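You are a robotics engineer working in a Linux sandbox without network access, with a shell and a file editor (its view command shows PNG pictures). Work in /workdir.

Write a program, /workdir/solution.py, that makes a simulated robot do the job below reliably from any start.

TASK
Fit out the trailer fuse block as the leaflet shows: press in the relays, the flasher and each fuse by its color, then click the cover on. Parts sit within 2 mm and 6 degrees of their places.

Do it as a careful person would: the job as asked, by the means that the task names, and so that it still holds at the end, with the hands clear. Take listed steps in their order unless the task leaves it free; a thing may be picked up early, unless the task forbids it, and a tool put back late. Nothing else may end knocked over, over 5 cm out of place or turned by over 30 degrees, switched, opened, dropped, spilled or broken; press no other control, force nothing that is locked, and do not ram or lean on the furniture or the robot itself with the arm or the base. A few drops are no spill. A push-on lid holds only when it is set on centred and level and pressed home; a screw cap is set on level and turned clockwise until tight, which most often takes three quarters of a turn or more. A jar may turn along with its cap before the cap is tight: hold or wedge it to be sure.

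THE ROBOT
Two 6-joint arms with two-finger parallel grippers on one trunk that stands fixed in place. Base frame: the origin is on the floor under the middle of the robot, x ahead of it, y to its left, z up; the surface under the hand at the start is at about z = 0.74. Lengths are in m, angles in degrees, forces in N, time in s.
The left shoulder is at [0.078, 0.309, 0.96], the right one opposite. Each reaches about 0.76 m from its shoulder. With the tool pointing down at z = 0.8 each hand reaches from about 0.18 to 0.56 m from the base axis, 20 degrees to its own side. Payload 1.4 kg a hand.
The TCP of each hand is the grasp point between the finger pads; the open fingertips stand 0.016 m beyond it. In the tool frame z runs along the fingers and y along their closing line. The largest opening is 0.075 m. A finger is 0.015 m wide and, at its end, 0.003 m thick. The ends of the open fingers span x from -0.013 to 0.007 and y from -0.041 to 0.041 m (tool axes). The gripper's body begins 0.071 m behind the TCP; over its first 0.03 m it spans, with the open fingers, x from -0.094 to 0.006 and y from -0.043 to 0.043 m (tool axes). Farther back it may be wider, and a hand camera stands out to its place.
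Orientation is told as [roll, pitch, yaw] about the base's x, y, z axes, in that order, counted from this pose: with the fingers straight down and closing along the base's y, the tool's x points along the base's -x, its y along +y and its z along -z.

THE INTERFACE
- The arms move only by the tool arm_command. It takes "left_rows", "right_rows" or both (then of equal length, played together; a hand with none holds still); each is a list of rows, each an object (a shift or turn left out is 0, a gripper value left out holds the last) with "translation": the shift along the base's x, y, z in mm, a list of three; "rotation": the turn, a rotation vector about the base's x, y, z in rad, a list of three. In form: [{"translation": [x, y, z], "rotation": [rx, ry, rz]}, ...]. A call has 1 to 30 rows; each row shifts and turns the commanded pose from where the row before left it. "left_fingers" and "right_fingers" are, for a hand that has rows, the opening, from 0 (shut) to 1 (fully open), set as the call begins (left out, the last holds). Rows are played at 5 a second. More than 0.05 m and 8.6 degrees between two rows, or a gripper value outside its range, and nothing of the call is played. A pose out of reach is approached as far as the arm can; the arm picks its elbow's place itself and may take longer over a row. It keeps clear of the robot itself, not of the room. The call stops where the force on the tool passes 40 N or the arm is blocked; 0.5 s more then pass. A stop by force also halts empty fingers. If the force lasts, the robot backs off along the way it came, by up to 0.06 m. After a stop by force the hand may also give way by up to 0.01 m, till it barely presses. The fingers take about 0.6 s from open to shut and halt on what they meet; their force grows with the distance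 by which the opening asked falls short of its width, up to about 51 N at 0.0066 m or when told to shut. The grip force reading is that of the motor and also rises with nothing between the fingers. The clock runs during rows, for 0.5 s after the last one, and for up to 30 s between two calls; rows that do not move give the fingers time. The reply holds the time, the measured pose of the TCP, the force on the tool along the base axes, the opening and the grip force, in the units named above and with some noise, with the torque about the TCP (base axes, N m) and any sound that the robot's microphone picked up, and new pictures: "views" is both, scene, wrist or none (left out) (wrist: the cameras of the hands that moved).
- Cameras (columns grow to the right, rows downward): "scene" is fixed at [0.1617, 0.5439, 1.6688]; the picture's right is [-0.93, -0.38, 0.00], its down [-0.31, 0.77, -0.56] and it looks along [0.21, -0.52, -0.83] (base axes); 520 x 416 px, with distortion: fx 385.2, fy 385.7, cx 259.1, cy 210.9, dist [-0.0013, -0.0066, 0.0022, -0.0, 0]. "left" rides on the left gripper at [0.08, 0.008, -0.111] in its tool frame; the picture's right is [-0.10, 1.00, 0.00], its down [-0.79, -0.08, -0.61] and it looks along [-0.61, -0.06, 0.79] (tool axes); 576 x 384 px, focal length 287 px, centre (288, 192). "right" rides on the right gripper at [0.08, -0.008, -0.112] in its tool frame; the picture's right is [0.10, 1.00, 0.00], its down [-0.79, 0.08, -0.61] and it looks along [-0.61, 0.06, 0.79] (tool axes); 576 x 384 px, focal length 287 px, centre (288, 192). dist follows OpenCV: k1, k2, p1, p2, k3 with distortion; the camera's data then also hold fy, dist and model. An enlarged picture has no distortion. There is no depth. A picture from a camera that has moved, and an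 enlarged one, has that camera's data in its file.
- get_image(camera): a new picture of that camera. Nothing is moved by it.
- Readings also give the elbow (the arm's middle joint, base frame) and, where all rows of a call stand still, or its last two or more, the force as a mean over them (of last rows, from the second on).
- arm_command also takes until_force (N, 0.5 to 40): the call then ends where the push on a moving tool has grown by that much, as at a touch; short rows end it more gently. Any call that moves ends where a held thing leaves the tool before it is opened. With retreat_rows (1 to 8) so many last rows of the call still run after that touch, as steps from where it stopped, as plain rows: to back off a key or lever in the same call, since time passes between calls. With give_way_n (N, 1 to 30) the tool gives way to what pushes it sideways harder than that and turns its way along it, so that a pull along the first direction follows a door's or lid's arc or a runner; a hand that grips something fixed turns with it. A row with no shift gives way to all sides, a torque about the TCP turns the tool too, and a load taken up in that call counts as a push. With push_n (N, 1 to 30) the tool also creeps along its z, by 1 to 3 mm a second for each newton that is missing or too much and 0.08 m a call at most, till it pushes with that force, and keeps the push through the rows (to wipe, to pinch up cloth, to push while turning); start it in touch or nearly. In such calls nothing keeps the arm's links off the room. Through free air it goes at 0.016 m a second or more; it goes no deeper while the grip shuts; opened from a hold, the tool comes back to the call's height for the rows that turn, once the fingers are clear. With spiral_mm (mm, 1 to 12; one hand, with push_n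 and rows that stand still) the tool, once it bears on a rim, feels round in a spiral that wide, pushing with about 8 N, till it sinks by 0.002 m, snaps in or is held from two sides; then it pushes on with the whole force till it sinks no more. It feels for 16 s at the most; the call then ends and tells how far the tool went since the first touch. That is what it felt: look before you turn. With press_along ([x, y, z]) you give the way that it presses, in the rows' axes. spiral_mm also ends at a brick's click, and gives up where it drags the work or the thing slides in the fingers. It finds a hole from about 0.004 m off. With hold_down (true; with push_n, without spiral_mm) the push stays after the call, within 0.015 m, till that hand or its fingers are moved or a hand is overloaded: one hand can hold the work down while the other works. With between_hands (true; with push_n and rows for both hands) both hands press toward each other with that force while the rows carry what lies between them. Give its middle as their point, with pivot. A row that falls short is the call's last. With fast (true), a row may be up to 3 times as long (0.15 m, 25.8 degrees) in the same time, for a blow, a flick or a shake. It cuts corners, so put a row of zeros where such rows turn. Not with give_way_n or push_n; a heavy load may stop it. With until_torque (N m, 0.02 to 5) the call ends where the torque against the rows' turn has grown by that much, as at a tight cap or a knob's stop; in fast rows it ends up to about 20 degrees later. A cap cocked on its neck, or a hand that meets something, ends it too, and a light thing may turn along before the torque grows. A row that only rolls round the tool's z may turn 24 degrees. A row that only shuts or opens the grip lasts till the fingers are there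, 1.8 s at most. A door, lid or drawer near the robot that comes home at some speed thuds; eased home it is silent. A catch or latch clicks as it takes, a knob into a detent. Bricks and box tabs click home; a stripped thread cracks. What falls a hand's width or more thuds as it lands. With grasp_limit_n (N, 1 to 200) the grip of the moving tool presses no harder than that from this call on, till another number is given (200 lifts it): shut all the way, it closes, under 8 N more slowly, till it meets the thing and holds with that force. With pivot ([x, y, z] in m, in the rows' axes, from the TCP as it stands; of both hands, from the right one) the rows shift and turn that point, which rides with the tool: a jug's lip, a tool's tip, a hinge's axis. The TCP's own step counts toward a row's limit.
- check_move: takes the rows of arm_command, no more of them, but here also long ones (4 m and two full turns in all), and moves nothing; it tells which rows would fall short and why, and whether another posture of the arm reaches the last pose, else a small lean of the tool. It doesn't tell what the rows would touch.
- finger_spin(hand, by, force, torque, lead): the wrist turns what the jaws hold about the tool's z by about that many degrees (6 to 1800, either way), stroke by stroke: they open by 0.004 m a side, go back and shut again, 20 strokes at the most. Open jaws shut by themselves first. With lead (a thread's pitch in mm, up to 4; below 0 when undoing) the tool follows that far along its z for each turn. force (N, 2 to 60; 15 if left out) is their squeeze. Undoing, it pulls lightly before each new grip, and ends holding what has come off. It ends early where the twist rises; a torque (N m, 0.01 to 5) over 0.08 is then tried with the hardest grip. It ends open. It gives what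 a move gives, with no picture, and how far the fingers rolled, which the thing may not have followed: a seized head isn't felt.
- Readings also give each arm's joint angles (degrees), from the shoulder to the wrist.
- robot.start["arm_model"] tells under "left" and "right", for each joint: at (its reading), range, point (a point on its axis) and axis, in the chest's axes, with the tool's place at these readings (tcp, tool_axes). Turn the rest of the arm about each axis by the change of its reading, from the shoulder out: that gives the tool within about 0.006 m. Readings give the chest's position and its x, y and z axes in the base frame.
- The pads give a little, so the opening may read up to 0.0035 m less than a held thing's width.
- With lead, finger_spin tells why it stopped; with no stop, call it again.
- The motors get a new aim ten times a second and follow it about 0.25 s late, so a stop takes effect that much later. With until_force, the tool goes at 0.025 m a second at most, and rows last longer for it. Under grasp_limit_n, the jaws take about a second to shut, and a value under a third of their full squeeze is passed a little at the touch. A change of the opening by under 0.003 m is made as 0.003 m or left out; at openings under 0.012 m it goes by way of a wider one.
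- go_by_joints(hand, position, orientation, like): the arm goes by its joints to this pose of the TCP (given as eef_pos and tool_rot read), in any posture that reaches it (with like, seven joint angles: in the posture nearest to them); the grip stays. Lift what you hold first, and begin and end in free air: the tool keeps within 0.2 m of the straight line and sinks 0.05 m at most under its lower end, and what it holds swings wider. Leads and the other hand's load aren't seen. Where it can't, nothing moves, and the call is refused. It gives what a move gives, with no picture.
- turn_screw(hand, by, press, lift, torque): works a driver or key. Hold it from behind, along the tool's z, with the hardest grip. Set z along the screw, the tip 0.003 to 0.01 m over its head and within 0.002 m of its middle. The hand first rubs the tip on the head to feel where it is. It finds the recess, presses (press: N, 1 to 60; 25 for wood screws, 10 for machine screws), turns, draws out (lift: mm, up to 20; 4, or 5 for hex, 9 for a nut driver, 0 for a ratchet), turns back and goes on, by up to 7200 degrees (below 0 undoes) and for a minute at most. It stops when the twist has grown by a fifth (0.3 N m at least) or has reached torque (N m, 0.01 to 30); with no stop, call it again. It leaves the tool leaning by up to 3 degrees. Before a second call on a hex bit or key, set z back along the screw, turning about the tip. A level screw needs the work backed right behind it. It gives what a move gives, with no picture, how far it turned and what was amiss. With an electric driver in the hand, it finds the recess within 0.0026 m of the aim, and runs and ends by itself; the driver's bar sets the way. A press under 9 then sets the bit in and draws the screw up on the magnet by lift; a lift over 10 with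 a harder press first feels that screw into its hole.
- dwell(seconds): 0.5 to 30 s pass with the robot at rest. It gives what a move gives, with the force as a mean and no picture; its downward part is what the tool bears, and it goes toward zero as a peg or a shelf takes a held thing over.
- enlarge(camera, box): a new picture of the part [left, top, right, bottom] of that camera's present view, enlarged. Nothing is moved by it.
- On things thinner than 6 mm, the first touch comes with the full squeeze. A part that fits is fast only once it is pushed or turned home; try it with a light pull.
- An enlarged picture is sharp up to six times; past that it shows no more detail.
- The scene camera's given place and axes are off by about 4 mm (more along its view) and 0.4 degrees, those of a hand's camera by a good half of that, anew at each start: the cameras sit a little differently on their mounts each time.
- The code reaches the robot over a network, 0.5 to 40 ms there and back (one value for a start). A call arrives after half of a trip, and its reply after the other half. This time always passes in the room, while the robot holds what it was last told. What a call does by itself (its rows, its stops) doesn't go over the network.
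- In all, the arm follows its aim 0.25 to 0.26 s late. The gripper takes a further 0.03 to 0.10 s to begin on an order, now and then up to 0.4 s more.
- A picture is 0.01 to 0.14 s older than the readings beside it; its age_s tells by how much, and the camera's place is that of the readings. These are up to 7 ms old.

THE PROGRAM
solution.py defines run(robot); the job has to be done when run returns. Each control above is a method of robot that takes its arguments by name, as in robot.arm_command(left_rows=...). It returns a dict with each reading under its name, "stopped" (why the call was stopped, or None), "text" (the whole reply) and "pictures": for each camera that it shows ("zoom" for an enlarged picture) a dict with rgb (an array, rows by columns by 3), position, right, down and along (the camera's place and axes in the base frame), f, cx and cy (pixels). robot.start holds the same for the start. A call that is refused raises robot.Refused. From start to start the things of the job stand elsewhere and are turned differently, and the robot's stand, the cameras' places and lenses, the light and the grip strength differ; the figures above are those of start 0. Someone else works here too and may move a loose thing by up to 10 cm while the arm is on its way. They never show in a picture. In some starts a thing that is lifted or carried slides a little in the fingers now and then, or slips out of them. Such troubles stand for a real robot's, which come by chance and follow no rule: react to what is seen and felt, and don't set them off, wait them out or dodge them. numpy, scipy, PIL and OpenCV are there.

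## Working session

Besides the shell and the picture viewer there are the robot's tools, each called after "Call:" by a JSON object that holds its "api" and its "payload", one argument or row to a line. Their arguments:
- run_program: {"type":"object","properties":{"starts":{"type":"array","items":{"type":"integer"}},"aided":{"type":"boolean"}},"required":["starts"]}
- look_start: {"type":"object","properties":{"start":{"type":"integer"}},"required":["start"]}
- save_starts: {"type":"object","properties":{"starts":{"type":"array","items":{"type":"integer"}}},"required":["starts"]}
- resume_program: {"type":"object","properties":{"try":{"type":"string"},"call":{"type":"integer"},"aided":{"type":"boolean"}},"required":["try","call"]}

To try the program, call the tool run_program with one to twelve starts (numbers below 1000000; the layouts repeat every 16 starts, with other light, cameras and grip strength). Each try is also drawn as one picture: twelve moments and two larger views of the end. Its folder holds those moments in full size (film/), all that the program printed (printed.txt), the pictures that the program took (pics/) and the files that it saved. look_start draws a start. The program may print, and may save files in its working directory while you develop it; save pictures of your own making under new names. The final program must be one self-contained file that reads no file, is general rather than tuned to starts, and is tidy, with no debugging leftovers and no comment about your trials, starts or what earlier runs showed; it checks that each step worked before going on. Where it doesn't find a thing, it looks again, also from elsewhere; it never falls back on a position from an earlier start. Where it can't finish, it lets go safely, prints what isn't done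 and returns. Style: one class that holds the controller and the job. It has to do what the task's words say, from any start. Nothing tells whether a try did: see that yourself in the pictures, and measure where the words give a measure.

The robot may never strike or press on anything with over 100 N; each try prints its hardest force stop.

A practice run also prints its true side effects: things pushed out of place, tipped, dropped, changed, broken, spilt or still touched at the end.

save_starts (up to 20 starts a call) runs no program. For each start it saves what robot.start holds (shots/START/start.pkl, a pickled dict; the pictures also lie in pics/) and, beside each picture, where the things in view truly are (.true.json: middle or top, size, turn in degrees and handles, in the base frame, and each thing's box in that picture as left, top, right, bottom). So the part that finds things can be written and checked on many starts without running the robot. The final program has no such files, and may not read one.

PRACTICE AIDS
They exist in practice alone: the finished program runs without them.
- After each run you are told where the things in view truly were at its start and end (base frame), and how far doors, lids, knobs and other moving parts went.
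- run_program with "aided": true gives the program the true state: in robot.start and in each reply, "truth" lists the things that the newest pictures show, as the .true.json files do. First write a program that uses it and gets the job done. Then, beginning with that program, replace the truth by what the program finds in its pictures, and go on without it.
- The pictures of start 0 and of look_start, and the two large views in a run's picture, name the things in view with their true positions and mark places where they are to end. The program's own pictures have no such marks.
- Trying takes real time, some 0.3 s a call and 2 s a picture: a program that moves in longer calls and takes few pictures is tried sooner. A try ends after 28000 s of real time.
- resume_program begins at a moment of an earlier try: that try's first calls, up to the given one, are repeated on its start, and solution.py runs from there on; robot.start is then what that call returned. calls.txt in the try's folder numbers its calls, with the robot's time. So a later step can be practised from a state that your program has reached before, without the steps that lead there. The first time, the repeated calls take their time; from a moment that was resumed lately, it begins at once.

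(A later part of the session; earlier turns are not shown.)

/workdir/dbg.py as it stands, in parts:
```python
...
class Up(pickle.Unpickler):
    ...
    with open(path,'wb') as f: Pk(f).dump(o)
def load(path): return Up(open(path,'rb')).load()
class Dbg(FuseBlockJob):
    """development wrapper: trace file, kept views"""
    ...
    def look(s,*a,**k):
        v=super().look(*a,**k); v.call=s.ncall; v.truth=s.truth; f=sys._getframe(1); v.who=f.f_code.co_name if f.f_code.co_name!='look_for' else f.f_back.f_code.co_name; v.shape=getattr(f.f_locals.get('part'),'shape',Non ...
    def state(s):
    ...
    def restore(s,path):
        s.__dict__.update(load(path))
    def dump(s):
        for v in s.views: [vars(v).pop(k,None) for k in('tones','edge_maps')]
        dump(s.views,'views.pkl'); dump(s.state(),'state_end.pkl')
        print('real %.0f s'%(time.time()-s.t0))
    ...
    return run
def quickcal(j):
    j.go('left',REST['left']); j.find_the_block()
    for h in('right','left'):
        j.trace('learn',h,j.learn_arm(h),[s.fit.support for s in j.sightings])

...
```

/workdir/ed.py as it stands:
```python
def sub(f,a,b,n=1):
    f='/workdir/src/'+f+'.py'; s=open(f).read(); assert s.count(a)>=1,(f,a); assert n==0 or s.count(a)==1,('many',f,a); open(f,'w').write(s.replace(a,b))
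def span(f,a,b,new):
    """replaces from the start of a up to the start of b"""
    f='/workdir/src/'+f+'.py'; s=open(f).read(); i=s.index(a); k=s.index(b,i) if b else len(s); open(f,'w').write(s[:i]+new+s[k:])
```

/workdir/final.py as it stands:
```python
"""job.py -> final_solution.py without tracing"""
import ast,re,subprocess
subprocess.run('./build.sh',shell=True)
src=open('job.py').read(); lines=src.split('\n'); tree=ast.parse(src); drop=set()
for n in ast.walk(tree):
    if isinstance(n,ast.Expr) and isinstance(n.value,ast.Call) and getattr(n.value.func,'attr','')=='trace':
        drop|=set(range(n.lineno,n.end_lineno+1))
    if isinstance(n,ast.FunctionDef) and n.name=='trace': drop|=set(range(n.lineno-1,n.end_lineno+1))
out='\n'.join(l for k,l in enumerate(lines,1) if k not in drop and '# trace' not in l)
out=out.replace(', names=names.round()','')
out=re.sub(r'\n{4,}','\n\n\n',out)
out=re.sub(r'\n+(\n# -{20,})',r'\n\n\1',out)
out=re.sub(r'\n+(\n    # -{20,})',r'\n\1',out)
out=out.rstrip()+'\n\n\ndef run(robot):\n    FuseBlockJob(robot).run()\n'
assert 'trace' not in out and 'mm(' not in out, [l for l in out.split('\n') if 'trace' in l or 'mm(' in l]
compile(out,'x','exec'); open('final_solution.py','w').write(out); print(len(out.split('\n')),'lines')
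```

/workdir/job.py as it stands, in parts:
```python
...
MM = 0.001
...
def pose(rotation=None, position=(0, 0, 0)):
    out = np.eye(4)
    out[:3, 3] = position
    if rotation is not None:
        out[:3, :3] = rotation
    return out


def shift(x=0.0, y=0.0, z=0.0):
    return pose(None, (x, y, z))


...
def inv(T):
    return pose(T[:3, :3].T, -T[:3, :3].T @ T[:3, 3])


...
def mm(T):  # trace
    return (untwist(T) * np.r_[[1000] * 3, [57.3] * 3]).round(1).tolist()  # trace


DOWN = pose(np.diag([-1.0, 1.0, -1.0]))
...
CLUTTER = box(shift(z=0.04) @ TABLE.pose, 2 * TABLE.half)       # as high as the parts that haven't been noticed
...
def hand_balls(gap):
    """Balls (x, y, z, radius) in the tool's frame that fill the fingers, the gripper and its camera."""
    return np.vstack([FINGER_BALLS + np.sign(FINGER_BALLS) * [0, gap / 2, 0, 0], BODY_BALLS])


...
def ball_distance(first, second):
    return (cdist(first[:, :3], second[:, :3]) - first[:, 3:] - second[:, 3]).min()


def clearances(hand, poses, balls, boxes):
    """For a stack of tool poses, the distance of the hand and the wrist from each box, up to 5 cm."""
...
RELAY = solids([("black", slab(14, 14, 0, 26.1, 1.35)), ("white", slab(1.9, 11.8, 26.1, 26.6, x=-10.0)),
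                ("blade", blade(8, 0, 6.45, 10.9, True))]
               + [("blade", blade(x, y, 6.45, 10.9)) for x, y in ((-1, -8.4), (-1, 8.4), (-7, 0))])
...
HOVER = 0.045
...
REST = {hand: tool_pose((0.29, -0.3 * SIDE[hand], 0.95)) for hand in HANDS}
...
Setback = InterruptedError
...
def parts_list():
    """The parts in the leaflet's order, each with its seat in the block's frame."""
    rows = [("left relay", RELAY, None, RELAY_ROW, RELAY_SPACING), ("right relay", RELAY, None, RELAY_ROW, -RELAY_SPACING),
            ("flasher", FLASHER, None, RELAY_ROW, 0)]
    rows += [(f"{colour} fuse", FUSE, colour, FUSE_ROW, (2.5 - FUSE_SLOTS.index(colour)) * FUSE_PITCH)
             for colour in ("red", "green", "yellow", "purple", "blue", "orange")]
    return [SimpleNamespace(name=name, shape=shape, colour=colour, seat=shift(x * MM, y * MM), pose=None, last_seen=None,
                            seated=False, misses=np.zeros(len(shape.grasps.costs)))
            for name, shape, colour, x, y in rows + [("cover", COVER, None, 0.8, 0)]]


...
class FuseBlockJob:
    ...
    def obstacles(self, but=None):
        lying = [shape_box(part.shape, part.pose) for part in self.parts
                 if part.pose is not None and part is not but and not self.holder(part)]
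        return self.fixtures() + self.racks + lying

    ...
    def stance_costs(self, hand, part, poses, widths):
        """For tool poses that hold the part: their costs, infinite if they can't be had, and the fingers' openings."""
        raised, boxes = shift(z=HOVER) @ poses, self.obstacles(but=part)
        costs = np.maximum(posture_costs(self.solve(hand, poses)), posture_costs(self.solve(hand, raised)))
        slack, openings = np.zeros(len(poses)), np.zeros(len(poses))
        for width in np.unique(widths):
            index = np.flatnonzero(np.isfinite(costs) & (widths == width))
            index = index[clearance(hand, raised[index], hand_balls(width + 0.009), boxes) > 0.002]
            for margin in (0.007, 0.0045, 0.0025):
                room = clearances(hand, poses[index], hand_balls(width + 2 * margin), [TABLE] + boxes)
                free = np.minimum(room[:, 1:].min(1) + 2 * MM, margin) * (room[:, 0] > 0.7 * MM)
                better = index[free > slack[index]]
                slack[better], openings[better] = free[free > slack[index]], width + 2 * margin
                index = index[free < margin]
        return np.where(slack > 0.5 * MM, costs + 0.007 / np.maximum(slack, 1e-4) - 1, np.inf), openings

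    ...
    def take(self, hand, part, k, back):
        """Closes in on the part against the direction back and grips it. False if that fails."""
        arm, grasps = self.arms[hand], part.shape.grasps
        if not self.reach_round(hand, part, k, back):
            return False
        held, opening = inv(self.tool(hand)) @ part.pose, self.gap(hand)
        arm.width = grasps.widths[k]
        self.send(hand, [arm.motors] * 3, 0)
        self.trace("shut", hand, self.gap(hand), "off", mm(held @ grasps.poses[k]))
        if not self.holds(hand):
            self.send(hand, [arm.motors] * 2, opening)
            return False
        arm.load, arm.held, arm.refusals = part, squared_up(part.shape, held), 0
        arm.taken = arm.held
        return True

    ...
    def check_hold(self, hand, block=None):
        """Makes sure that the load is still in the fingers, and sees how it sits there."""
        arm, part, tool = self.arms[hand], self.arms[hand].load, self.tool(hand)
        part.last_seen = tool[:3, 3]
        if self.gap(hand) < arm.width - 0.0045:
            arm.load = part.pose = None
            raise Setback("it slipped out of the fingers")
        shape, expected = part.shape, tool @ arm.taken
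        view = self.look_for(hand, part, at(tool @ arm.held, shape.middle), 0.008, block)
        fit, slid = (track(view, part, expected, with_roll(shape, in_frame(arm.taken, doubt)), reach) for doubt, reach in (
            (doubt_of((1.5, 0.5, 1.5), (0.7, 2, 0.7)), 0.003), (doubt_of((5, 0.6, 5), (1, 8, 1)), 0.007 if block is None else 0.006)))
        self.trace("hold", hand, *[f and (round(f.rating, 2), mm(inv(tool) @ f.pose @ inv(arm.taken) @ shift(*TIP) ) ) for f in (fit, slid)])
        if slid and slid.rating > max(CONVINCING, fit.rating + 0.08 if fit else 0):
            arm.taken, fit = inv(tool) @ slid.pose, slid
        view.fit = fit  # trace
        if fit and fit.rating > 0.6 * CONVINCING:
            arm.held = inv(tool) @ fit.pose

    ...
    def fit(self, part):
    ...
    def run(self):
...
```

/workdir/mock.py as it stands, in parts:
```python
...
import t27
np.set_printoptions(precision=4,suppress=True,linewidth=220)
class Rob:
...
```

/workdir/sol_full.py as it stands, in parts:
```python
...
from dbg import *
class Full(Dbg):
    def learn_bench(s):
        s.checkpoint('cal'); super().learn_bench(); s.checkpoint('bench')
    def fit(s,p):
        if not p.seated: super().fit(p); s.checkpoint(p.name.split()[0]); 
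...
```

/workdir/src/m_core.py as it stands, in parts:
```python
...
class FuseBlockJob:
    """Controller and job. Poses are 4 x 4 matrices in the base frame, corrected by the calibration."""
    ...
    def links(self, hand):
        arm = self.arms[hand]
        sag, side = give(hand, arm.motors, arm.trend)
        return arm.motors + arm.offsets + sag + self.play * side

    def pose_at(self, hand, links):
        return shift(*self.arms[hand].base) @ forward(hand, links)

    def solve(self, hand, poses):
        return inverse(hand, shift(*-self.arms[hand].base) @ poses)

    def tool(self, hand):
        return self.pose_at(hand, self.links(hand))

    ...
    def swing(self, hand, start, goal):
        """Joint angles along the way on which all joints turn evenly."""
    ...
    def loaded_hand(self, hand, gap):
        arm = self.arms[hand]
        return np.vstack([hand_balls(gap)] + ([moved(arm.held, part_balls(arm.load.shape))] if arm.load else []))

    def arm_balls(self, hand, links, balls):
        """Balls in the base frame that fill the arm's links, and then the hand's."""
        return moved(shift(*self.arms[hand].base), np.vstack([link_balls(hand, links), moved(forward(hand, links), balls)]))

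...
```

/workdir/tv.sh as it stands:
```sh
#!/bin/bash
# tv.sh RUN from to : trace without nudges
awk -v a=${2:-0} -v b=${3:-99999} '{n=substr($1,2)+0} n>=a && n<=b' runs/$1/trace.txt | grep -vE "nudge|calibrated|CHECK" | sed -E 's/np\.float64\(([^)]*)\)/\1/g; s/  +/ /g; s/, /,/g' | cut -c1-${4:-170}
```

```bash
cd /workdir; python3 - <<'EOF'
from ed import *
sub('p_plan','''hand_balls(width + 0.009), boxes) > 0.002]''','''hand_balls(width + 0.009), boxes) > 0.002 - part.daring]''')
sub('p_plan','''room[:, 1:].min(1) + 2 * MM, margin)''','''room[:, 1:].min(1) + 2 * MM + part.daring, margin)''')
sub('m_core','''seated=False, misses=''','''seated=False, daring=0.0, misses=''')
sub('q_act','''                part.pose = None
                raise Setback("no grasp reaches it")''','''                part.pose, part.daring = None, min(part.daring + 0.002, 0.008)
                raise Setback("no grasp reaches it")''')
sub('q_act','''        arm.taken = arm.held
        return True''','''        arm.taken, part.daring = arm.held, 0.0
        return True''')
sub('dbg','XXXX','') if 0 else None
EOF
./build.sh; export OMP_NUM_THREADS=1; (python3 mock.py 0 12 > v/m1.txt &  python3 mock.py 1 12 9 > v/m2.txt; wait); cat v/m1.txt v/m2.txt | cut -c1-420
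cat > mksol.py <<'EOF'
"""self-contained tracing build -> solution.py"""
import subprocess,re
subprocess.run('./build.sh',shell=True)
d=open('dbg.py').read(); d=d[d.index('np.set_printoptions'):d.index('def quickcal')].replace("def load(path): return Up(open(path,'rb')).load()\n",'')
d=re.sub(r"    def restore.*\n.*\n",'',d)
f=open('sol_full.py').read(); f=f[f.index('class Full'):]
open('solution.py','w').write(open('job.py').read()+'\nimport sys,time,pickle,traceback,builtins\n'+d+'''
def print(*s,**k):
    if 'file' in k or str(s[0]).startswith(('Stopped','Not','All','real')): builtins.print(*s,**k)
'''+f)
EOF
python3 mksol.py; python3 -c "import runpy; print(runpy.run_path('solution.py')['run'])"
```

```text
12 | lef p4l m2 | rig p19l minf s4 p4l m2 | fla p6l m2 | red p2r | gre p13l minf s4 p4l m2 | yel p5l m2 | pur pinfr !no grasp reaches it p8l m2 | blu p10l minf s4 p4l m2 | ora p13l minf s4 p4l m2 | cov p1r ['All parts are pressed in and the cover is on.'] sim 546 real 83
12 | lef p4l m2 | rig p15l m2 | fla p9l m2 | red p2r | gre p9l m2 | yel p12l minf s4 p4l m2 | pur p14l minf s4 p4l m2 | blu p4l m2 | ora p8l m2 | cov p1r ['All parts are pressed in and the cover is on.'] sim 512 real 63
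9 | lef p3r | rig p1r | fla p10r s4 p4l m2 | red p11l m2 | gre p6l m2 | yel p0r | pur p6l m2 | blu p7l m2 | ora p13r s8 p8l m2 | cov p2r ['All parts are pressed in and the cover is on.'] sim 450 real 23
<function main.<locals>.run at 0x7f5674bf1620>
```

Call:
{"api": "run_program", "payload": {
  "starts": [71,72,73,74,75,76,77,78],
  "aided": true
}}

```text
start 71: the program ran to its end; ended at 895 s after 776 calls; force stops 0; side effects: none; picture: runs/027_start71/film.png
truly, at the start (base frame, m): maxi fuse middle [0.266, 0.131, 0.744], turned 6.0 degrees; maxi fuse middle [0.381, 0.311, 0.744], turned -103.0 degrees; maxi fuse middle [0.295, -0.032, 0.744], turned -110.0 degrees; maxi fuse middle [0.3, 0.187, 0.744], turned -44.0 degrees; maxi fuse middle [0.412, 0.057, 0.744], turned -3.0 degrees; maxi fuse middle [0.285, 0.071, 0.744], turned -166.0 degrees; cube relay middle [0.528, 0.293, 0.754], turned -135.0 degrees; cube relay middle [0.441, 0.157, 0.754], turned 134.0 degrees; flasher can middle [0.446, 0.267, 0.755], turned 70.0 degrees; fuse cover middle [0.432, -0.452, 0.776], turned 136.0 degrees
truly, at the end (base frame, m): maxi fuse middle [0.477, -0.045, 0.781], turned 90.0 degrees; maxi fuse middle [0.477, -0.079, 0.781], turned -90.0 degrees; maxi fuse middle [0.478, -0.113, 0.781], turned 90.0 degrees; maxi fuse middle [0.478, -0.147, 0.781], turned 90.0 degrees; maxi fuse middle [0.477, -0.181, 0.781], turned 90.0 degrees; maxi fuse middle [0.477, -0.215, 0.781], turned 90.0 degrees; cube relay middle [0.525, -0.195, 0.784], turned -89.0 degrees; cube relay middle [0.525, -0.065, 0.784], turned -90.0 degrees; flasher can middle [0.525, -0.13, 0.786], turned 89.0 degrees; fuse cover middle [0.5, -0.13, 0.8],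 turned 90.0 degrees
All parts are pressed in and the cover is on.
real 3278 s

start 72: the program ran to its end; ended at 962 s after 824 calls; force stops 0; side effects: none; picture: runs/027_start72/film.png
truly, at the start (base frame, m): maxi fuse middle [0.315, 0.041, 0.763], turned -90.0 degrees; maxi fuse middle [0.243, 0.218, 0.744], turned 28.0 degrees; maxi fuse middle [0.267, -0.057, 0.744], turned -167.0 degrees; maxi fuse middle [0.232, 0.109, 0.744], turned 128.0 degrees; maxi fuse middle [0.42, 0.262, 0.744], turned 140.0 degrees; maxi fuse middle [0.235, 0.007, 0.744], turned -174.0 degrees; cube relay middle [0.493, 0.092, 0.754], turned -19.0 degrees; cube relay middle [0.435, 0.085, 0.765], turned -90.0 degrees; flasher can middle [0.505, -0.025, 0.755], turned -6.0 degrees; fuse cover middle [0.421, -0.456, 0.776], turned -143.0 degrees; fuse leaflet middle [0.679, 0.065, 0.873], turned -84.0 degrees
truly, at the end (base frame, m): maxi fuse middle [0.427, -0.095, 0.781], turned -90.0 degrees; maxi fuse middle [0.427, -0.129, 0.781], turned 90.0 degrees; maxi fuse middle [0.427, -0.163, 0.781], turned 90.0 degrees; maxi fuse middle [0.427, -0.197, 0.781], turned 90.0 degrees; maxi fuse middle [0.426, -0.231, 0.781], turned 90.0 degrees; maxi fuse middle [0.427, -0.265, 0.781], turned 90.0 degrees; cube relay middle [0.475, -0.245, 0.784], turned -89.0 degrees; cube relay middle [0.475, -0.115, 0.784], turned -90.0 degrees; flasher can middle [0.475, -0.18, 0.786], turned 91.0 degrees; fuse cover middle [0.45, -0.18, 0.8], turned -90.0 degrees; motor leaflet middle [0.666, -0.4, 0.873], turned 90.0 degrees
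All parts are pressed in and the cover is on.
real 3362 s

start 73: the simulator could not run this start; take another

start 74: the simulator could not run this start; take another

start 75: the program ran to its end; ended at 1127 s after 942 calls; force stops 0; side effects: none; picture: runs/027_start75/film.png
truly, at the start (base frame, m): maxi fuse middle [0.395, -0.09, 0.744], turned -147.0 degrees; maxi fuse middle [0.3, 0.21, 0.744], turned 70.0 degrees; maxi fuse middle [0.286, -0.143, 0.744], turned 128.0 degrees; maxi fuse middle [0.29, 0.039, 0.744], turned -27.0 degrees; maxi fuse middle [0.298, 0.125, 0.744], turned 163.0 degrees; maxi fuse middle [0.29, -0.048, 0.744], turned -108.0 degrees; cube relay middle [0.409, 0.053, 0.754], turned 6.0 degrees; cube relay middle [0.485, 0.085, 0.765], turned -90.0 degrees; flasher can middle [0.558, 0.185, 0.755], turned -148.0 degrees; fuse cover middle [0.459, -0.48, 0.776], turned 129.0 degrees
truly, at the end (base frame, m): maxi fuse middle [0.477, -0.095, 0.781], turned 90.0 degrees; maxi fuse middle [0.477, -0.129, 0.781], turned 90.0 degrees; maxi fuse middle [0.477, -0.163, 0.781], turned 90.0 degrees; maxi fuse middle [0.477, -0.197, 0.781], turned 90.0 degrees; maxi fuse middle [0.477, -0.231, 0.781], turned 90.0 degrees; maxi fuse middle [0.477, -0.265, 0.781], turned -90.0 degrees; cube relay middle [0.525, -0.245, 0.784], turned -91.0 degrees; cube relay middle [0.525, -0.115, 0.784], turned -90.0 degrees; flasher can middle [0.525, -0.18, 0.786], turned 90.0 degrees; fuse cover middle [0.5, -0.18, 0.8], turned 90.0 degrees
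All parts are pressed in and the cover is on.
real 3566 s

start 76: the program ran to its end; ended at 431 s after 321 calls; force stops 0; side effects: none; picture: runs/027_start76/film.png
truly, at the start (base frame, m): maxi fuse middle [0.265, 0.091, 0.763], turned -90.0 degrees; maxi fuse middle [0.199, 0.248, 0.744], turned 85.0 degrees; maxi fuse middle [0.213, -0.059, 0.744], turned -142.0 degrees; maxi fuse middle [0.191, 0.175, 0.744], turned 125.0 degrees; maxi fuse middle [0.268, 0.32, 0.744], turned 34.0 degrees; maxi fuse middle [0.196, 0.059, 0.744], turned -35.0 degrees; cube relay middle [0.326, 0.291, 0.754], turned -120.0 degrees; cube relay middle [0.345, 0.187, 0.758], turned 138.0 degrees; flasher can middle [0.309, -0.008, 0.755], turned 86.0 degrees; fuse cover middle [0.437, -0.429, 0.776], turned -96.0 degrees; fuse leaflet middle [0.659, 0.11, 0.873], turned -93.0 degrees
truly, at the end (base frame, m): maxi fuse middle [0.265, 0.091, 0.763], turned -90.0 degrees; maxi fuse middle [0.199, 0.248, 0.744], turned 85.0 degrees; maxi fuse middle [0.213, -0.059, 0.744], turned -142.0 degrees; maxi fuse middle [0.191, 0.175, 0.744], turned 125.0 degrees; maxi fuse middle [0.268, 0.32, 0.744], turned 34.0 degrees; maxi fuse middle [0.196, 0.059, 0.744], turned -35.0 degrees; cube relay middle [0.425, -0.065, 0.784], turned -90.0 degrees; cube relay middle [0.271, -0.148, 0.754], turned -150.0 degrees; flasher can middle [0.309, -0.008, 0.755], turned 86.0 degrees; fuse cover middle [0.437, -0.429, 0.776], turned -96.0 degrees; motor leaflet middle [0.616, -0.35, 0.873], turned 90.0 degrees; fuse leaflet middle [0.659, 0.11, 0.873], turned -93.0 degrees
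Stopped: the right relay could not be fitted.
Not fitted: right relay, flasher, red fuse, green fuse, yellow fuse, purple fuse, blue fuse, orange fuse, cover.
real 659 s

start 77: the program ran to its end; ended at 980 s after 845 calls; force stops 0; side effects: none; picture: runs/027_start77/film.png
truly, at the start (base frame, m): maxi fuse middle [0.328, -0.05, 0.744], turned 21.0 degrees; maxi fuse middle [0.487, 0.287, 0.744], turned 1.0 degrees; maxi fuse middle [0.54, 0.037, 0.744], turned 55.0 degrees; maxi fuse middle [0.3, 0.082, 0.744], turned 66.0 degrees; maxi fuse middle [0.309, 0.236, 0.744], turned -81.0 degrees; maxi fuse middle [0.365, 0.053, 0.763], turned -90.0 degrees; cube relay middle [0.422, 0.147, 0.754], turned 1.0 degrees; cube relay middle [0.574, 0.15, 0.754], turned -129.0 degrees; flasher can middle [0.347, -0.146, 0.755], turned 143.0 degrees; fuse cover middle [0.434, -0.417, 0.776], turned 171.0 degrees
truly, at the end (base frame, m): maxi fuse middle [0.477, -0.045, 0.781], turned 90.0 degrees; maxi fuse middle [0.477, -0.079, 0.781], turned 90.0 degrees; maxi fuse middle [0.476, -0.113, 0.781], turned 90.0 degrees; maxi fuse middle [0.477, -0.147, 0.781], turned 90.0 degrees; maxi fuse middle [0.477, -0.181, 0.781], turned 90.0 degrees; maxi fuse middle [0.477, -0.215, 0.781], turned -90.0 degrees; cube relay middle [0.525, -0.195, 0.784], turned -90.0 degrees; cube relay middle [0.525, -0.065, 0.784], turned -89.0 degrees; flasher can middle [0.525, -0.13, 0.786], turned 90.0 degrees; fuse cover middle [0.5, -0.13, 0.8], turned -90.0 degrees
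All parts are pressed in and the cover is on.
real 3431 s

start 78: the simulator could not run this start; take another
```

```bash
cd /workdir; ls runs | tail -9; python3 sm.py 027 2>&1 | cut -c1-330; ls runs/027_start73 runs/027_start74 2>&1
```

```text
026_start69
027_start71
027_start72
027_start73
027_start74
027_start75
027_start76
027_start77
027_start78
027_start71
   cal #42 59s:
   benc #92 71s: I I I I I I I I I I
   left #161 71s: P9l gl1 M2 gr1 E *snap
   righ #225 74s: P7l gl1 M3 gr1 E *snap
   flas #290 66s: P3l gl1 M1 gr2 E *snap
   red #367 78s: P3l gl1 M1 gr1 e(-0,1,-1) E *snap
   gree #457 90s: P3l gl1 M1 *thud <#383 stop stopped in row 5 (left hand): > [#383 the left hand didn't g] [#383 it slipped out of the ] I P3l gl0 M1 gr1 E *snap
   yell #518 57s: P3l gl0 M1 gr1 E *snap
   purp #582 109s: P4l gl1 M1 gr1 E *snap
   blue #648 78s: P3l gl2 M1 gr1 E *snap
   oran #723 83s: P3l gl1 M1 gr1 e(0,-0,-2) E *snap
   cove #774 51s: P0r gr0 E *snap
027_start72
   cal #42 61s:
   benc #96 90s: I I I I I I I I I i I
   left #141 45s: P0r gr1 E *snap
   righ #209 73s: P4l gl2 M1 gr1 E *snap
   flas #280 72s: P5l gl2 M1 gr2 E *snap
   red #344 69s: P4l gl1 M1 gr1 E *snap
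   gree #447 84s: P4l gl4 M1 gr0 e(1,-2,1) e(1,-0,-0) E *snap
   yell #490 34s: P0r gr1 E *snap
   purp #600 124s: P10l gl1 Minf S3 P3l gl0 M1 gr2 e(1,-2,1) E *snap
   blue #662 100s: P5l gl0 M1 gr2 E *snap
   oran #778 160s: P10l gl1 Minf S3 P3l gl1 <#703 stop stopped in row 4 (left hand): > [#703 it slipped out of the ] I P3l gl2 M1 gr2 E *snap
   cove #822 45s: P0r gr1 E *snap
027_start73
   cal #54 75s:
   benc #108 91s: I I i I I I I I I I
   left #154 40s: P0r gr0 E *snap <#144 stop stopped in row 2 (right hand):> <#146 stop stopped in row 5 (right hand):>
   righ #201 42s: P2r gr1 E <#189 stop stopped in row 2 (right hand):> *snap <#191 stop stopped in row 5 (right hand):> <#193 stop stopped in row 5 (right hand):>
   flas #580 327s: P10r gr1 S4 P3l gl0 M1 gr1 e(1,0,0) e(1,-1,0) e(-0,0,0) e(0,-0,0) e(-1,0,0) e(3,-0,0) [#385 it doesn't go in] e(3,2,0) e(5,0,0) e(3,1,0) e(4,1,0) e(-1,1,1) e(1,-1,0) [#493 it doesn't go in] Sinf P0r I [#512 it isn't where it was ] P4l P3l gl1 M1 gr1 E *snap
   red #636 41s: P0r gr1 e(1,1,-1) E *snap
    i
027_start74
   cal #42 61s:
   benc #92 78s: I I I I i I I I I I
   left #184 88s: P4l gl1 M2 gr0 e(3,0,0) E *snap
   righ #247 76s: P8l [#190 the grasp missed] P10l i [#195 it isn't where it was ] I P11r gr2 E *snap
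   flas #348 133s: P9r gr2 S3 P3l gl1 M1 gr1 E *snap
   red #429 80s: P7l gl1 M1 gr1 e(5,1,0) E *snap
   gree #493 61s: P3l gl2 M1 gr1 E *snap
    P3l gl2 M1 gr1 e(1,2,-0)
027_start75
   cal #42 61s:
   benc #97 89s: I I I I I I I I I i I
   left #143 46s: P0r gr3 E *snap
   righ #241 121s: P4l P11l P0r P1r [#152 the pictures don't agr] P4l gl0 M1 [#192 the right hand couldn'] M2 gr0 E *snap
   flas #339 85s: P4l gl1 M1 gr3 e(7,2,0) E *snap
   red #403 66s: P5l gl1 M1 gr1 E *snap
   gree #479 65s: P3l gl1 M1 gr0 e(0,1,-1) E *snap
   yell #558 85s: P6l [#493 the grasp missed] P6l gl1 M1 gr1 E *snap
   purp #684 213s: P3l gl0 M1 gr3 [#593 the right hand couldn'] M1 gr1 e(-7,-0,-1) E *snap
   blue #816 157s: P9r gr0 S4 P4l gl2 M1 gr1 e(0,-0,-1) e(2,2,-0) E *snap
   oran #893 86s: P3l gl0 M1 gr2 e(-2,-3,-1) E *snap
   cove #940 47s: P0r gr1 *snap
027_start76
   cal #42 59s:
   benc #111 99s: I I I I i I i I i i i i i i I i i I
   left #216 120s: i I P4l gl0 M1 gr0 e(-2,1,1) E *snap
    P10l P17l P16l gl2 M5 X [#239 the right hand didn't ] M5 X [#242 the right hand didn't ] M5 X [#245 the right hand didn't ] M6 X [#248 the right hand didn't ] M6 X [#251 the right hand didn't ] M7 X [#254 the right hand didn't ] M7 X [#257 the right hand didn't ] M8 X [#260 the right hand didn't ] M8 X [#263 the right hand d
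027_start77
   cal #42 60s:
   benc #117 114s: I I I I I I I i I i i i i i i i i I
   left #185 78s: P5l gl1 M2 gr0 E *snap
   righ #271 98s: I P4l gl1 M1 gr0 E *snap
   flas #344 77s: P4l gl0 M1 gr1 E *snap
   red #428 80s: P8l gl1 M1 gr0 e(1,-0,-1) E *snap
   gree #538 103s: P3l gl2 M1 <#447 stop stopped in row 1 (left hand): > [#447 the right hand didn't ] [#447 it slipped out of the ] I P5l gl1 M2 gr1 e(3,3,0) E *snap
   yell #630 125s: P3l gl1 M1 gr2 e(-3,1,0) E *snap
   purp #672 42s: P0r gr1 E *snap
   blue #734 74s: P4l gl1 M1 gr1 E *snap
   oran #798 75s: P3l gl0 M1 gr1 E *snap
   cove #843 48s: P0r gr0 E *snap
027_start78
   cal #42 60s:
   benc #97 89s: I I I I I I I I i I I
   left #169 79s: P7l gl0 M4 gr1 E *snap
   righ #235 70s: P4l gl1 M2 gr1 E *snap
   flas #353 164s: P7l [#253 the grasp missed] P9r gr0 S4 P4l gl3 M1 gr0 E *snap
   red #420 70s: P5l gl0 M2 gr1 E *snap
   gree #514 109s: P12l P12l gl1 Minf S3 P3l gl1 M1 gr0 E *snap
    P1r gr1
runs/027_start73:
pics
printed.txt
solution.py
state_bench.pkl
state_cal.pkl
state_flasher.pkl
state_left.pkl
state_red.pkl
state_right.pkl
trace.txt

runs/027_start74:
pics
printed.txt
solution.py
state_bench.pkl
state_cal.pkl
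state_flasher.pkl
state_green.pkl
state_left.pkl
state_red.pkl
state_right.pkl
trace.txt
```

```bash
cd /workdir; free -g; nproc; for s in 73 74 78; do tail -n 3 runs/027_start$s/trace.txt | cut -c1-200; cat runs/027_start$s/printed.txt; ls -l --time-style=full-iso runs/027_start$s/trace.txt; done; du -sh runs; df -h /workdir | tail -1; ./tv.sh 027_start76 216 250 170 | grep -v "approach\|fresh"
```

```text
               total        used        free      shared  buff/cache   available
Mem:               3           0           3           0           0           3
Swap:              0           0           0
2
#660 t653.1 travel left [0.498 0.109 0.893] ways 1 rows 7 spare 0.028 0.022 True
#663 t658.3 identify green fuse left [0.498 0.127 0.758] None
#663 t658.3 travel right [ 0.4  -0.4   0.99] ways 1 rows 9 spare 0.028 0.022 True
-rw-r--r-- 1 agent agent 73778 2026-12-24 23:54:36.574975214 +0000 runs/027_start73/trace.txt
#570 t657.3   pins 0.005 [-3.4 -2.   1. ]
#571 t657.3 marks 1 (81, 11) 92
#571 t657.3 seat [-3.1, -1.2, -3.9, -0.3, 0.4, 0.0]
-rw-r--r-- 1 agent agent 64352 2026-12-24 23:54:36.026975239 +0000 runs/027_start74/trace.txt
#528 t654.7 travel right [ 0.377 -0.147  0.848] ways 2 rows 7 spare 0.002 0.011 True
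#530 t657.6 marks 1 (113, 29) 114
#530 t657.6 seat [-0.1, 2.6, -0.4, 0.4, 0.1, 0.4]
-rw-r--r-- 1 agent agent 59265 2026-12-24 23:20:39.683066689 +0000 runs/027_start78/trace.txt
5.5G	runs
/dev/vda        252G  7.1G   75G   9% /
#216 t277.8 seated? left relay (0.74,[0.6,0.2,-0.1,0.2,-0.4,-0.1])
#216 t277.8 plan right relay 10.9 left 28 [ 0. -80. -6. 7. 8.] 0.033
#216 t277.8 travel left [0.339 0.191 0.808] ways 1 rows 12 spare 0.002 0.007 True
#218 t284.1 sight right relay left (0.27,[-3.1,-0.6,-2.5,-1.8,-1.9,1.6])
#218 t284.1 plan right relay 17.0 left 1 [ 0. -45. 0. 10. 0.] 0.033
#218 t284.1 travel left [0.334 0.199 0.81 ] ways 2 rows 9 spare 0.008 0.008 True
#220 t291.9 sight right relay left (0.39,[-1.1,1.0,1.3,0.8,-1.3,88.9])
#220 t291.9 plan right relay 16.0 left 199 [270. -70. -6. 7. 8.] 0.033
#220 t291.9 travel left [0.338 0.192 0.808] ways 2 rows 8 spare 0.002 0.007 True
#222 t299.1 sight right relay left (0.26,[1.5,4.4,-2.5,-0.4,-1.2,-0.9])
#224 t302.6 sight right relay left (0.49,[-0.7,-0.4,-1.0,-0.7,0.8,-1.3])
#227 t304.2 sight right relay left (0.49,[-0.6,0.3,-0.1,-0.1,-0.0,0.0])
#234 t310.1 shut left 0.0275 off [2.2,-0.7,1.2,0.1,0.3,-0.2]
#236 t312.2 rise 0.0437 [-1.3 -0.6 -1.4] 0.0275
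#237 t312.2 hold left (0.51,[-1.3,-0.2,15.5,-0.4,4.0,-0.3]) (0.49,[-1.0,-0.3,15.3,-0.6,5.3,-0.1])
#237 t312.2 meeting 5.3 (array([ 0.,20.,0.,10.,0.]),[345.0,55.0,840.0,-32.1,15.6,19.8])
#237 t312.2 travel left [0.345 0.055 0.84 ] ways 2 rows 15 spare 0.011 -0.001 True
#239 t318.2 hold left (0.62,[-1.6,-0.2,15.8,-0.3,3.2,-0.2]) (0.67,[-1.1,-0.2,15.6,-0.4,5.8,-0.2])
#239 t318.2 travel right [0.263 0.047 0.897] ways 9 rows 33 spare -0.021 0.014 False
#239 t318.2 SETBACK right relay the right hand didn't get to the meeting
#240 t318.2 hold left (0.63,[-1.5,-0.2,15.8,-0.2,3.6,-0.2]) (0.67,[-1.0,-0.2,15.5,-0.4,5.9,-0.2])
#240 t318.2 meeting 5.1 (array([ 0.,20.,0.,10.,0.]),[345.0,55.0,840.0,-32.1,15.6,19.8])
#240 t318.2 travel left [0.345 0.055 0.84 ] ways 1 rows 1 spare 0.007 0.022 True
#242 t322.0 hold left (0.61,[-1.3,-0.2,15.6,-0.2,4.3,-0.2]) (0.65,[-1.0,-0.2,15.4,-0.3,5.9,-0.2])
#242 t322.0 travel right [0.266 0.045 0.901] ways 9 rows 32 spare -0.020 0.015 False
#242 t322.0 SETBACK right relay the right hand didn't get to the meeting
#243 t322.0 hold left (0.58,[-1.3,-0.3,15.6,-0.2,4.2,-0.1]) (0.63,[-0.9,-0.2,15.4,-0.3,5.9,-0.2])
#243 t322.0 meeting 5.9 (array([ 0.,20.,0.,10.,0.]),[345.0,55.0,840.0,-32.1,15.6,19.8])
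#243 t322.0 travel left [0.345 0.055 0.84 ] ways 1 rows 1 spare 0.009 0.022 True
#245 t326.2 hold left (0.59,[-1.2,-0.2,15.5,-0.2,4.4,-0.1]) (0.64,[-0.9,-0.2,15.4,-0.3,6.0,-0.1])
#245 t326.2 travel right [0.264 0.045 0.902] ways 9 rows 32 spare -0.019 0.015 False
#245 t326.2 SETBACK right relay the right hand didn't get to the meeting
#246 t326.2 hold left (0.61,[-1.3,-0.2,15.6,-0.1,4.4,-0.2]) (0.66,[-1.0,-0.2,15.5,-0.3,6.0,-0.2])
#246 t326.2 meeting 6.3 (array([ 0.,20.,0.,10.,0.]),[345.0,55.0,840.0,-32.1,15.6,19.8])
#246 t326.2 travel left [0.345 0.055 0.84 ] ways 1 rows 1 spare 0.009 0.022 True
#248 t330.3 hold left (0.6,[-1.3,-0.2,15.6,-0.1,4.4,-0.1]) (0.65,[-0.9,-0.2,15.4,-0.2,6.0,-0.1])
#248 t330.3 travel right [0.265 0.046 0.903] ways 9 rows 32 spare -0.019 0.015 False
#248 t330.3 SETBACK right relay the right hand didn't get to the meeting
#249 t330.3 hold left (0.59,[-1.3,-0.2,15.6,-0.1,4.3,-0.1]) (0.63,[-0.9,-0.2,15.4,-0.3,6.0,-0.1])
#249 t330.3 meeting 6.8 (array([ 0.,20.,0.,10.,0.]),[345.0,55.0,840.0,-32.1,15.6,19.8])
#249 t330.3 travel left [0.345 0.055 0.84 ] ways 1 rows 1 spare 0.009 0.022 True
```

```bash
cd /workdir; python3 - <<'EOF'
import re
s=open('dbg.py').read()
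s=s.replace("s.views.append(v); return v","s.views.append(v); s.shrink(s.views[-3:-2],s.views[-32:-31]); return v\n    def shrink(s,old,older):\n        for v in old: [vars(v).pop(k,None) for k in('tones','edge_maps')]\n        for v in older:\n            if hasattr(v,'rgb'): [vars(v).pop(k,None) for k in('tones','edge_maps')]; v.jpg=cv2.imencode('.jpg',v.rgb,[1,97,cv2.IMWRITE_JPEG_SAMPLING_FACTOR,cv2.IMWRITE_JPEG_SAMPLING_FACTOR_444])[1]; del v.rgb")
s=s.replace("        for v in s.views: [vars(v).pop(k,None) for k in('tones','edge_maps')]\n","        s.shrink([],s.views)\n")
s=s.replace("def load(path): return Up(open(path,'rb')).load()\n","""def load(path): return Up(open(path,'rb')).load()
""")
s+='''
_load=load
class LazyView(SimpleNamespace):
    def __getattr__(s,k):
        if k=='rgb': s.rgb=cv2.imdecode(s.jpg,1); return s.rgb
        raise AttributeError(k)
def load(path):
    o=_load(path)
    if isinstance(o,dict):
        for p in o.get('parts',()): vars(p).setdefault('daring',0.0)
    return [LazyView(**vars(v)) for v in o] if isinstance(o,list) else o
def offline(run,state,call=None):
    """a job without robot, in the state of a checkpoint; arms as in the last views up to call"""
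    j=FuseBlockJob(SimpleNamespace(start=pickle.load(open('/workdir/shots/0/start.pkl','rb')))); j.__dict__.update(load(f'runs/{run}/state_{state}.pkl'))
    V=load(f'runs/{run}/views.pkl'); j.trace=print
    for v in V:
        if call and v.call<=call: j.arms[v.hand].motors=v.motors
    return j,V
'''
open('dbg.py','w').write(s)
EOF
rm -rf runs/00* runs/01[0-3]* runs/01[689]*/pics runs/02*/pics; du -sh runs; ./tv.sh 027_start76 0 240 170 | grep "travel right" | tail -3; cat > t43.py <<'EOF'
from dbg import *
j,V=offline('027_start76','left',239)
v=[v for v in V if v.call==239][0]; part=j.parts[1]; L=j.arms['left']; L.load=part; L.held=inv(v.tool)@v.fit.pose; L.width=.028; j.readings['left_finger_gap']=.0275; j.readings['right_finger_gap']=.04
k=[i for i,n in enumerate(RELAY.grasps.names) if tuple(n)==(0,20,0,10,0)][0]
goal=shift(*v.fit.pose[:3,2]*2*HOVER)@v.fit.pose@RELAY.grasps.poses[k]
print(mm(goal@DOWN),j.solve('right',goal),j.links('right'),j.links('left'))
balls=j.loaded_hand('right',.04); there=j.arm_balls('left',j.links('left'),j.loaded_hand('left',.0275))
for name,start in(('now',j.tool('right')),('rest',REST['right'])):
  print(name)
  for q in j.swing('right',start,goal)[::2]:
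    c=clearances('right',j.pose_at('right',q)[None],balls,[CLUTTER]+j.obstacles())[0]
    print(q.round(),j.pose_at('right',q)[:3,3].round(3),c.argmin(),c.min().round(3),ball_distance(j.arm_balls('right',q,balls),there).round(3))
EOF
python3 t43.py
```

```text
3.6G	runs
#172 t241.0 travel right [ 0.415 -0.064 0.847] ways 3 rows 27 spare 0.009 0.022 True
#213 t276.4 travel right [ 0.386 -0.062 0.844] ways 1 rows 1 spare 0.004 0.022 True
#239 t318.2 travel right [0.263 0.047 0.897] ways 9 rows 33 spare -0.021 0.014 False
[263.0, 47.2, 896.8, -34.7, -39.2, 126.4] [ 77.7811  14.2028 122.5743  14.7692 121.8217 -64.0979] [ 36.9382  25.7619 104.556   33.6928 102.2721  36.5395] [ 22.9736  34.6332 103.1594  37.5383  56.1382  44.0886]
now
[ 39.  25. 106.  33. 103.  31.] [ 0.379 -0.057  0.842] 10 0.031 0.072
[ 43.  24. 107.  31. 105.  21.] [ 0.365 -0.047  0.843] 10 0.039 0.051
[ 48.  23. 109.  29. 107.  10.] [ 0.353 -0.038  0.846] 0 0.046 0.025
[ 52.  22. 111.  27. 109.  -1.] [ 0.342 -0.028  0.851] 0 0.048 0.012
[ 56.  20. 113.  25. 112. -11.] [ 0.331 -0.017  0.856] 0 0.05 0.009
[ 61.  19. 115.  23. 114. -22.] [ 0.32  -0.006  0.862] 0 0.05 0.003
[ 65.  18. 117.  21. 116. -32.] [0.308 0.007 0.87 ] 0 0.05 -0.01
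[ 69.  17. 119.  19. 118. -43.] [0.295 0.02  0.878] 1 0.049 -0.004
[ 73.  15. 121.  17. 120. -54.] [0.28  0.033 0.887] 1 0.027 0.019
[ 78.  14. 123.  15. 122. -64.] [0.263 0.047 0.897] 1 0.017 0.029
rest
[  2.   0. 112.  66.  92.  -5.] [ 0.299 -0.291  0.944] 0 0.05 0.315
[ 10.   2. 113.  61.  95. -11.] [ 0.316 -0.269  0.932] 0 0.05 0.273
[ 18.   3. 114.  55.  98. -18.] [ 0.332 -0.243  0.922] 0 0.05 0.228
[ 26.   5. 115.  50. 101. -24.] [ 0.343 -0.211  0.913] 0 0.05 0.184
[ 34.   6. 116.  45. 104. -30.] [ 0.35  -0.175  0.907] 0 0.05 0.143
[ 42.   8. 118.  39. 108. -36.] [ 0.351 -0.135  0.902] 0 0.05 0.108
[ 50.   9. 119.  34. 111. -42.] [ 0.345 -0.094  0.898] 0 0.05 0.075
[ 58.  11. 120.  28. 114. -49.] [ 0.331 -0.051  0.896] 0 0.05 0.036
[ 66.  12. 121.  23. 117. -55.] [ 0.31  -0.01   0.896] 0 0.05 0.004
[ 74.  13. 122.  17. 120. -61.] [0.28  0.029 0.896] 1 0.025 0.024
```

```bash
cd /workdir && ls && wc -l src/*.py
```

```text
__pycache__
build.sh
cal.pkl
dbg.py
dev.py
ed.py
err.py
final.py
final_solution.py
job.py
kin.py
mksol.py
mock.py
mont.py
moved.py
ov.py
ov2.py
pics
runs
shots
show.py
sm.py
sol_full.py
solution.py
src
src_018
src_023
start0
t1.py
t10.py
t11.py
t12.py
t13.py
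t14.py
t15.py
t16.py
t17.py
t18.py
t19.py
t2.py
t20.py
t21.py
t22.py
t23.py
t24.py
t25.py
t26.py
t27.py
t28.py
t29.py
t3.py
t30.py
t31.py
t32.py
t33.py
t34.py
t35.py
t36.py
t37.py
t38.py
t39.py
t4.py
t40.py
t41.py
t42.py
t43.py
t5.py
t6.py
t7.py
t8.py
t9.py
tr.py
tv.sh
v
vis.py
   218 src/a_geometry.py
   132 src/b_block.py
   102 src/c_room.py
    94 src/d_parts.py
   113 src/e_fit.py
   267 src/f_bench.py
    70 src/g_grasp.py
   320 src/m_core.py
    65 src/n_cal.py
   129 src/o_search.py
   146 src/p_plan.py
   308 src/q_act.py
    68 src/r_run.py
  2032 total
```

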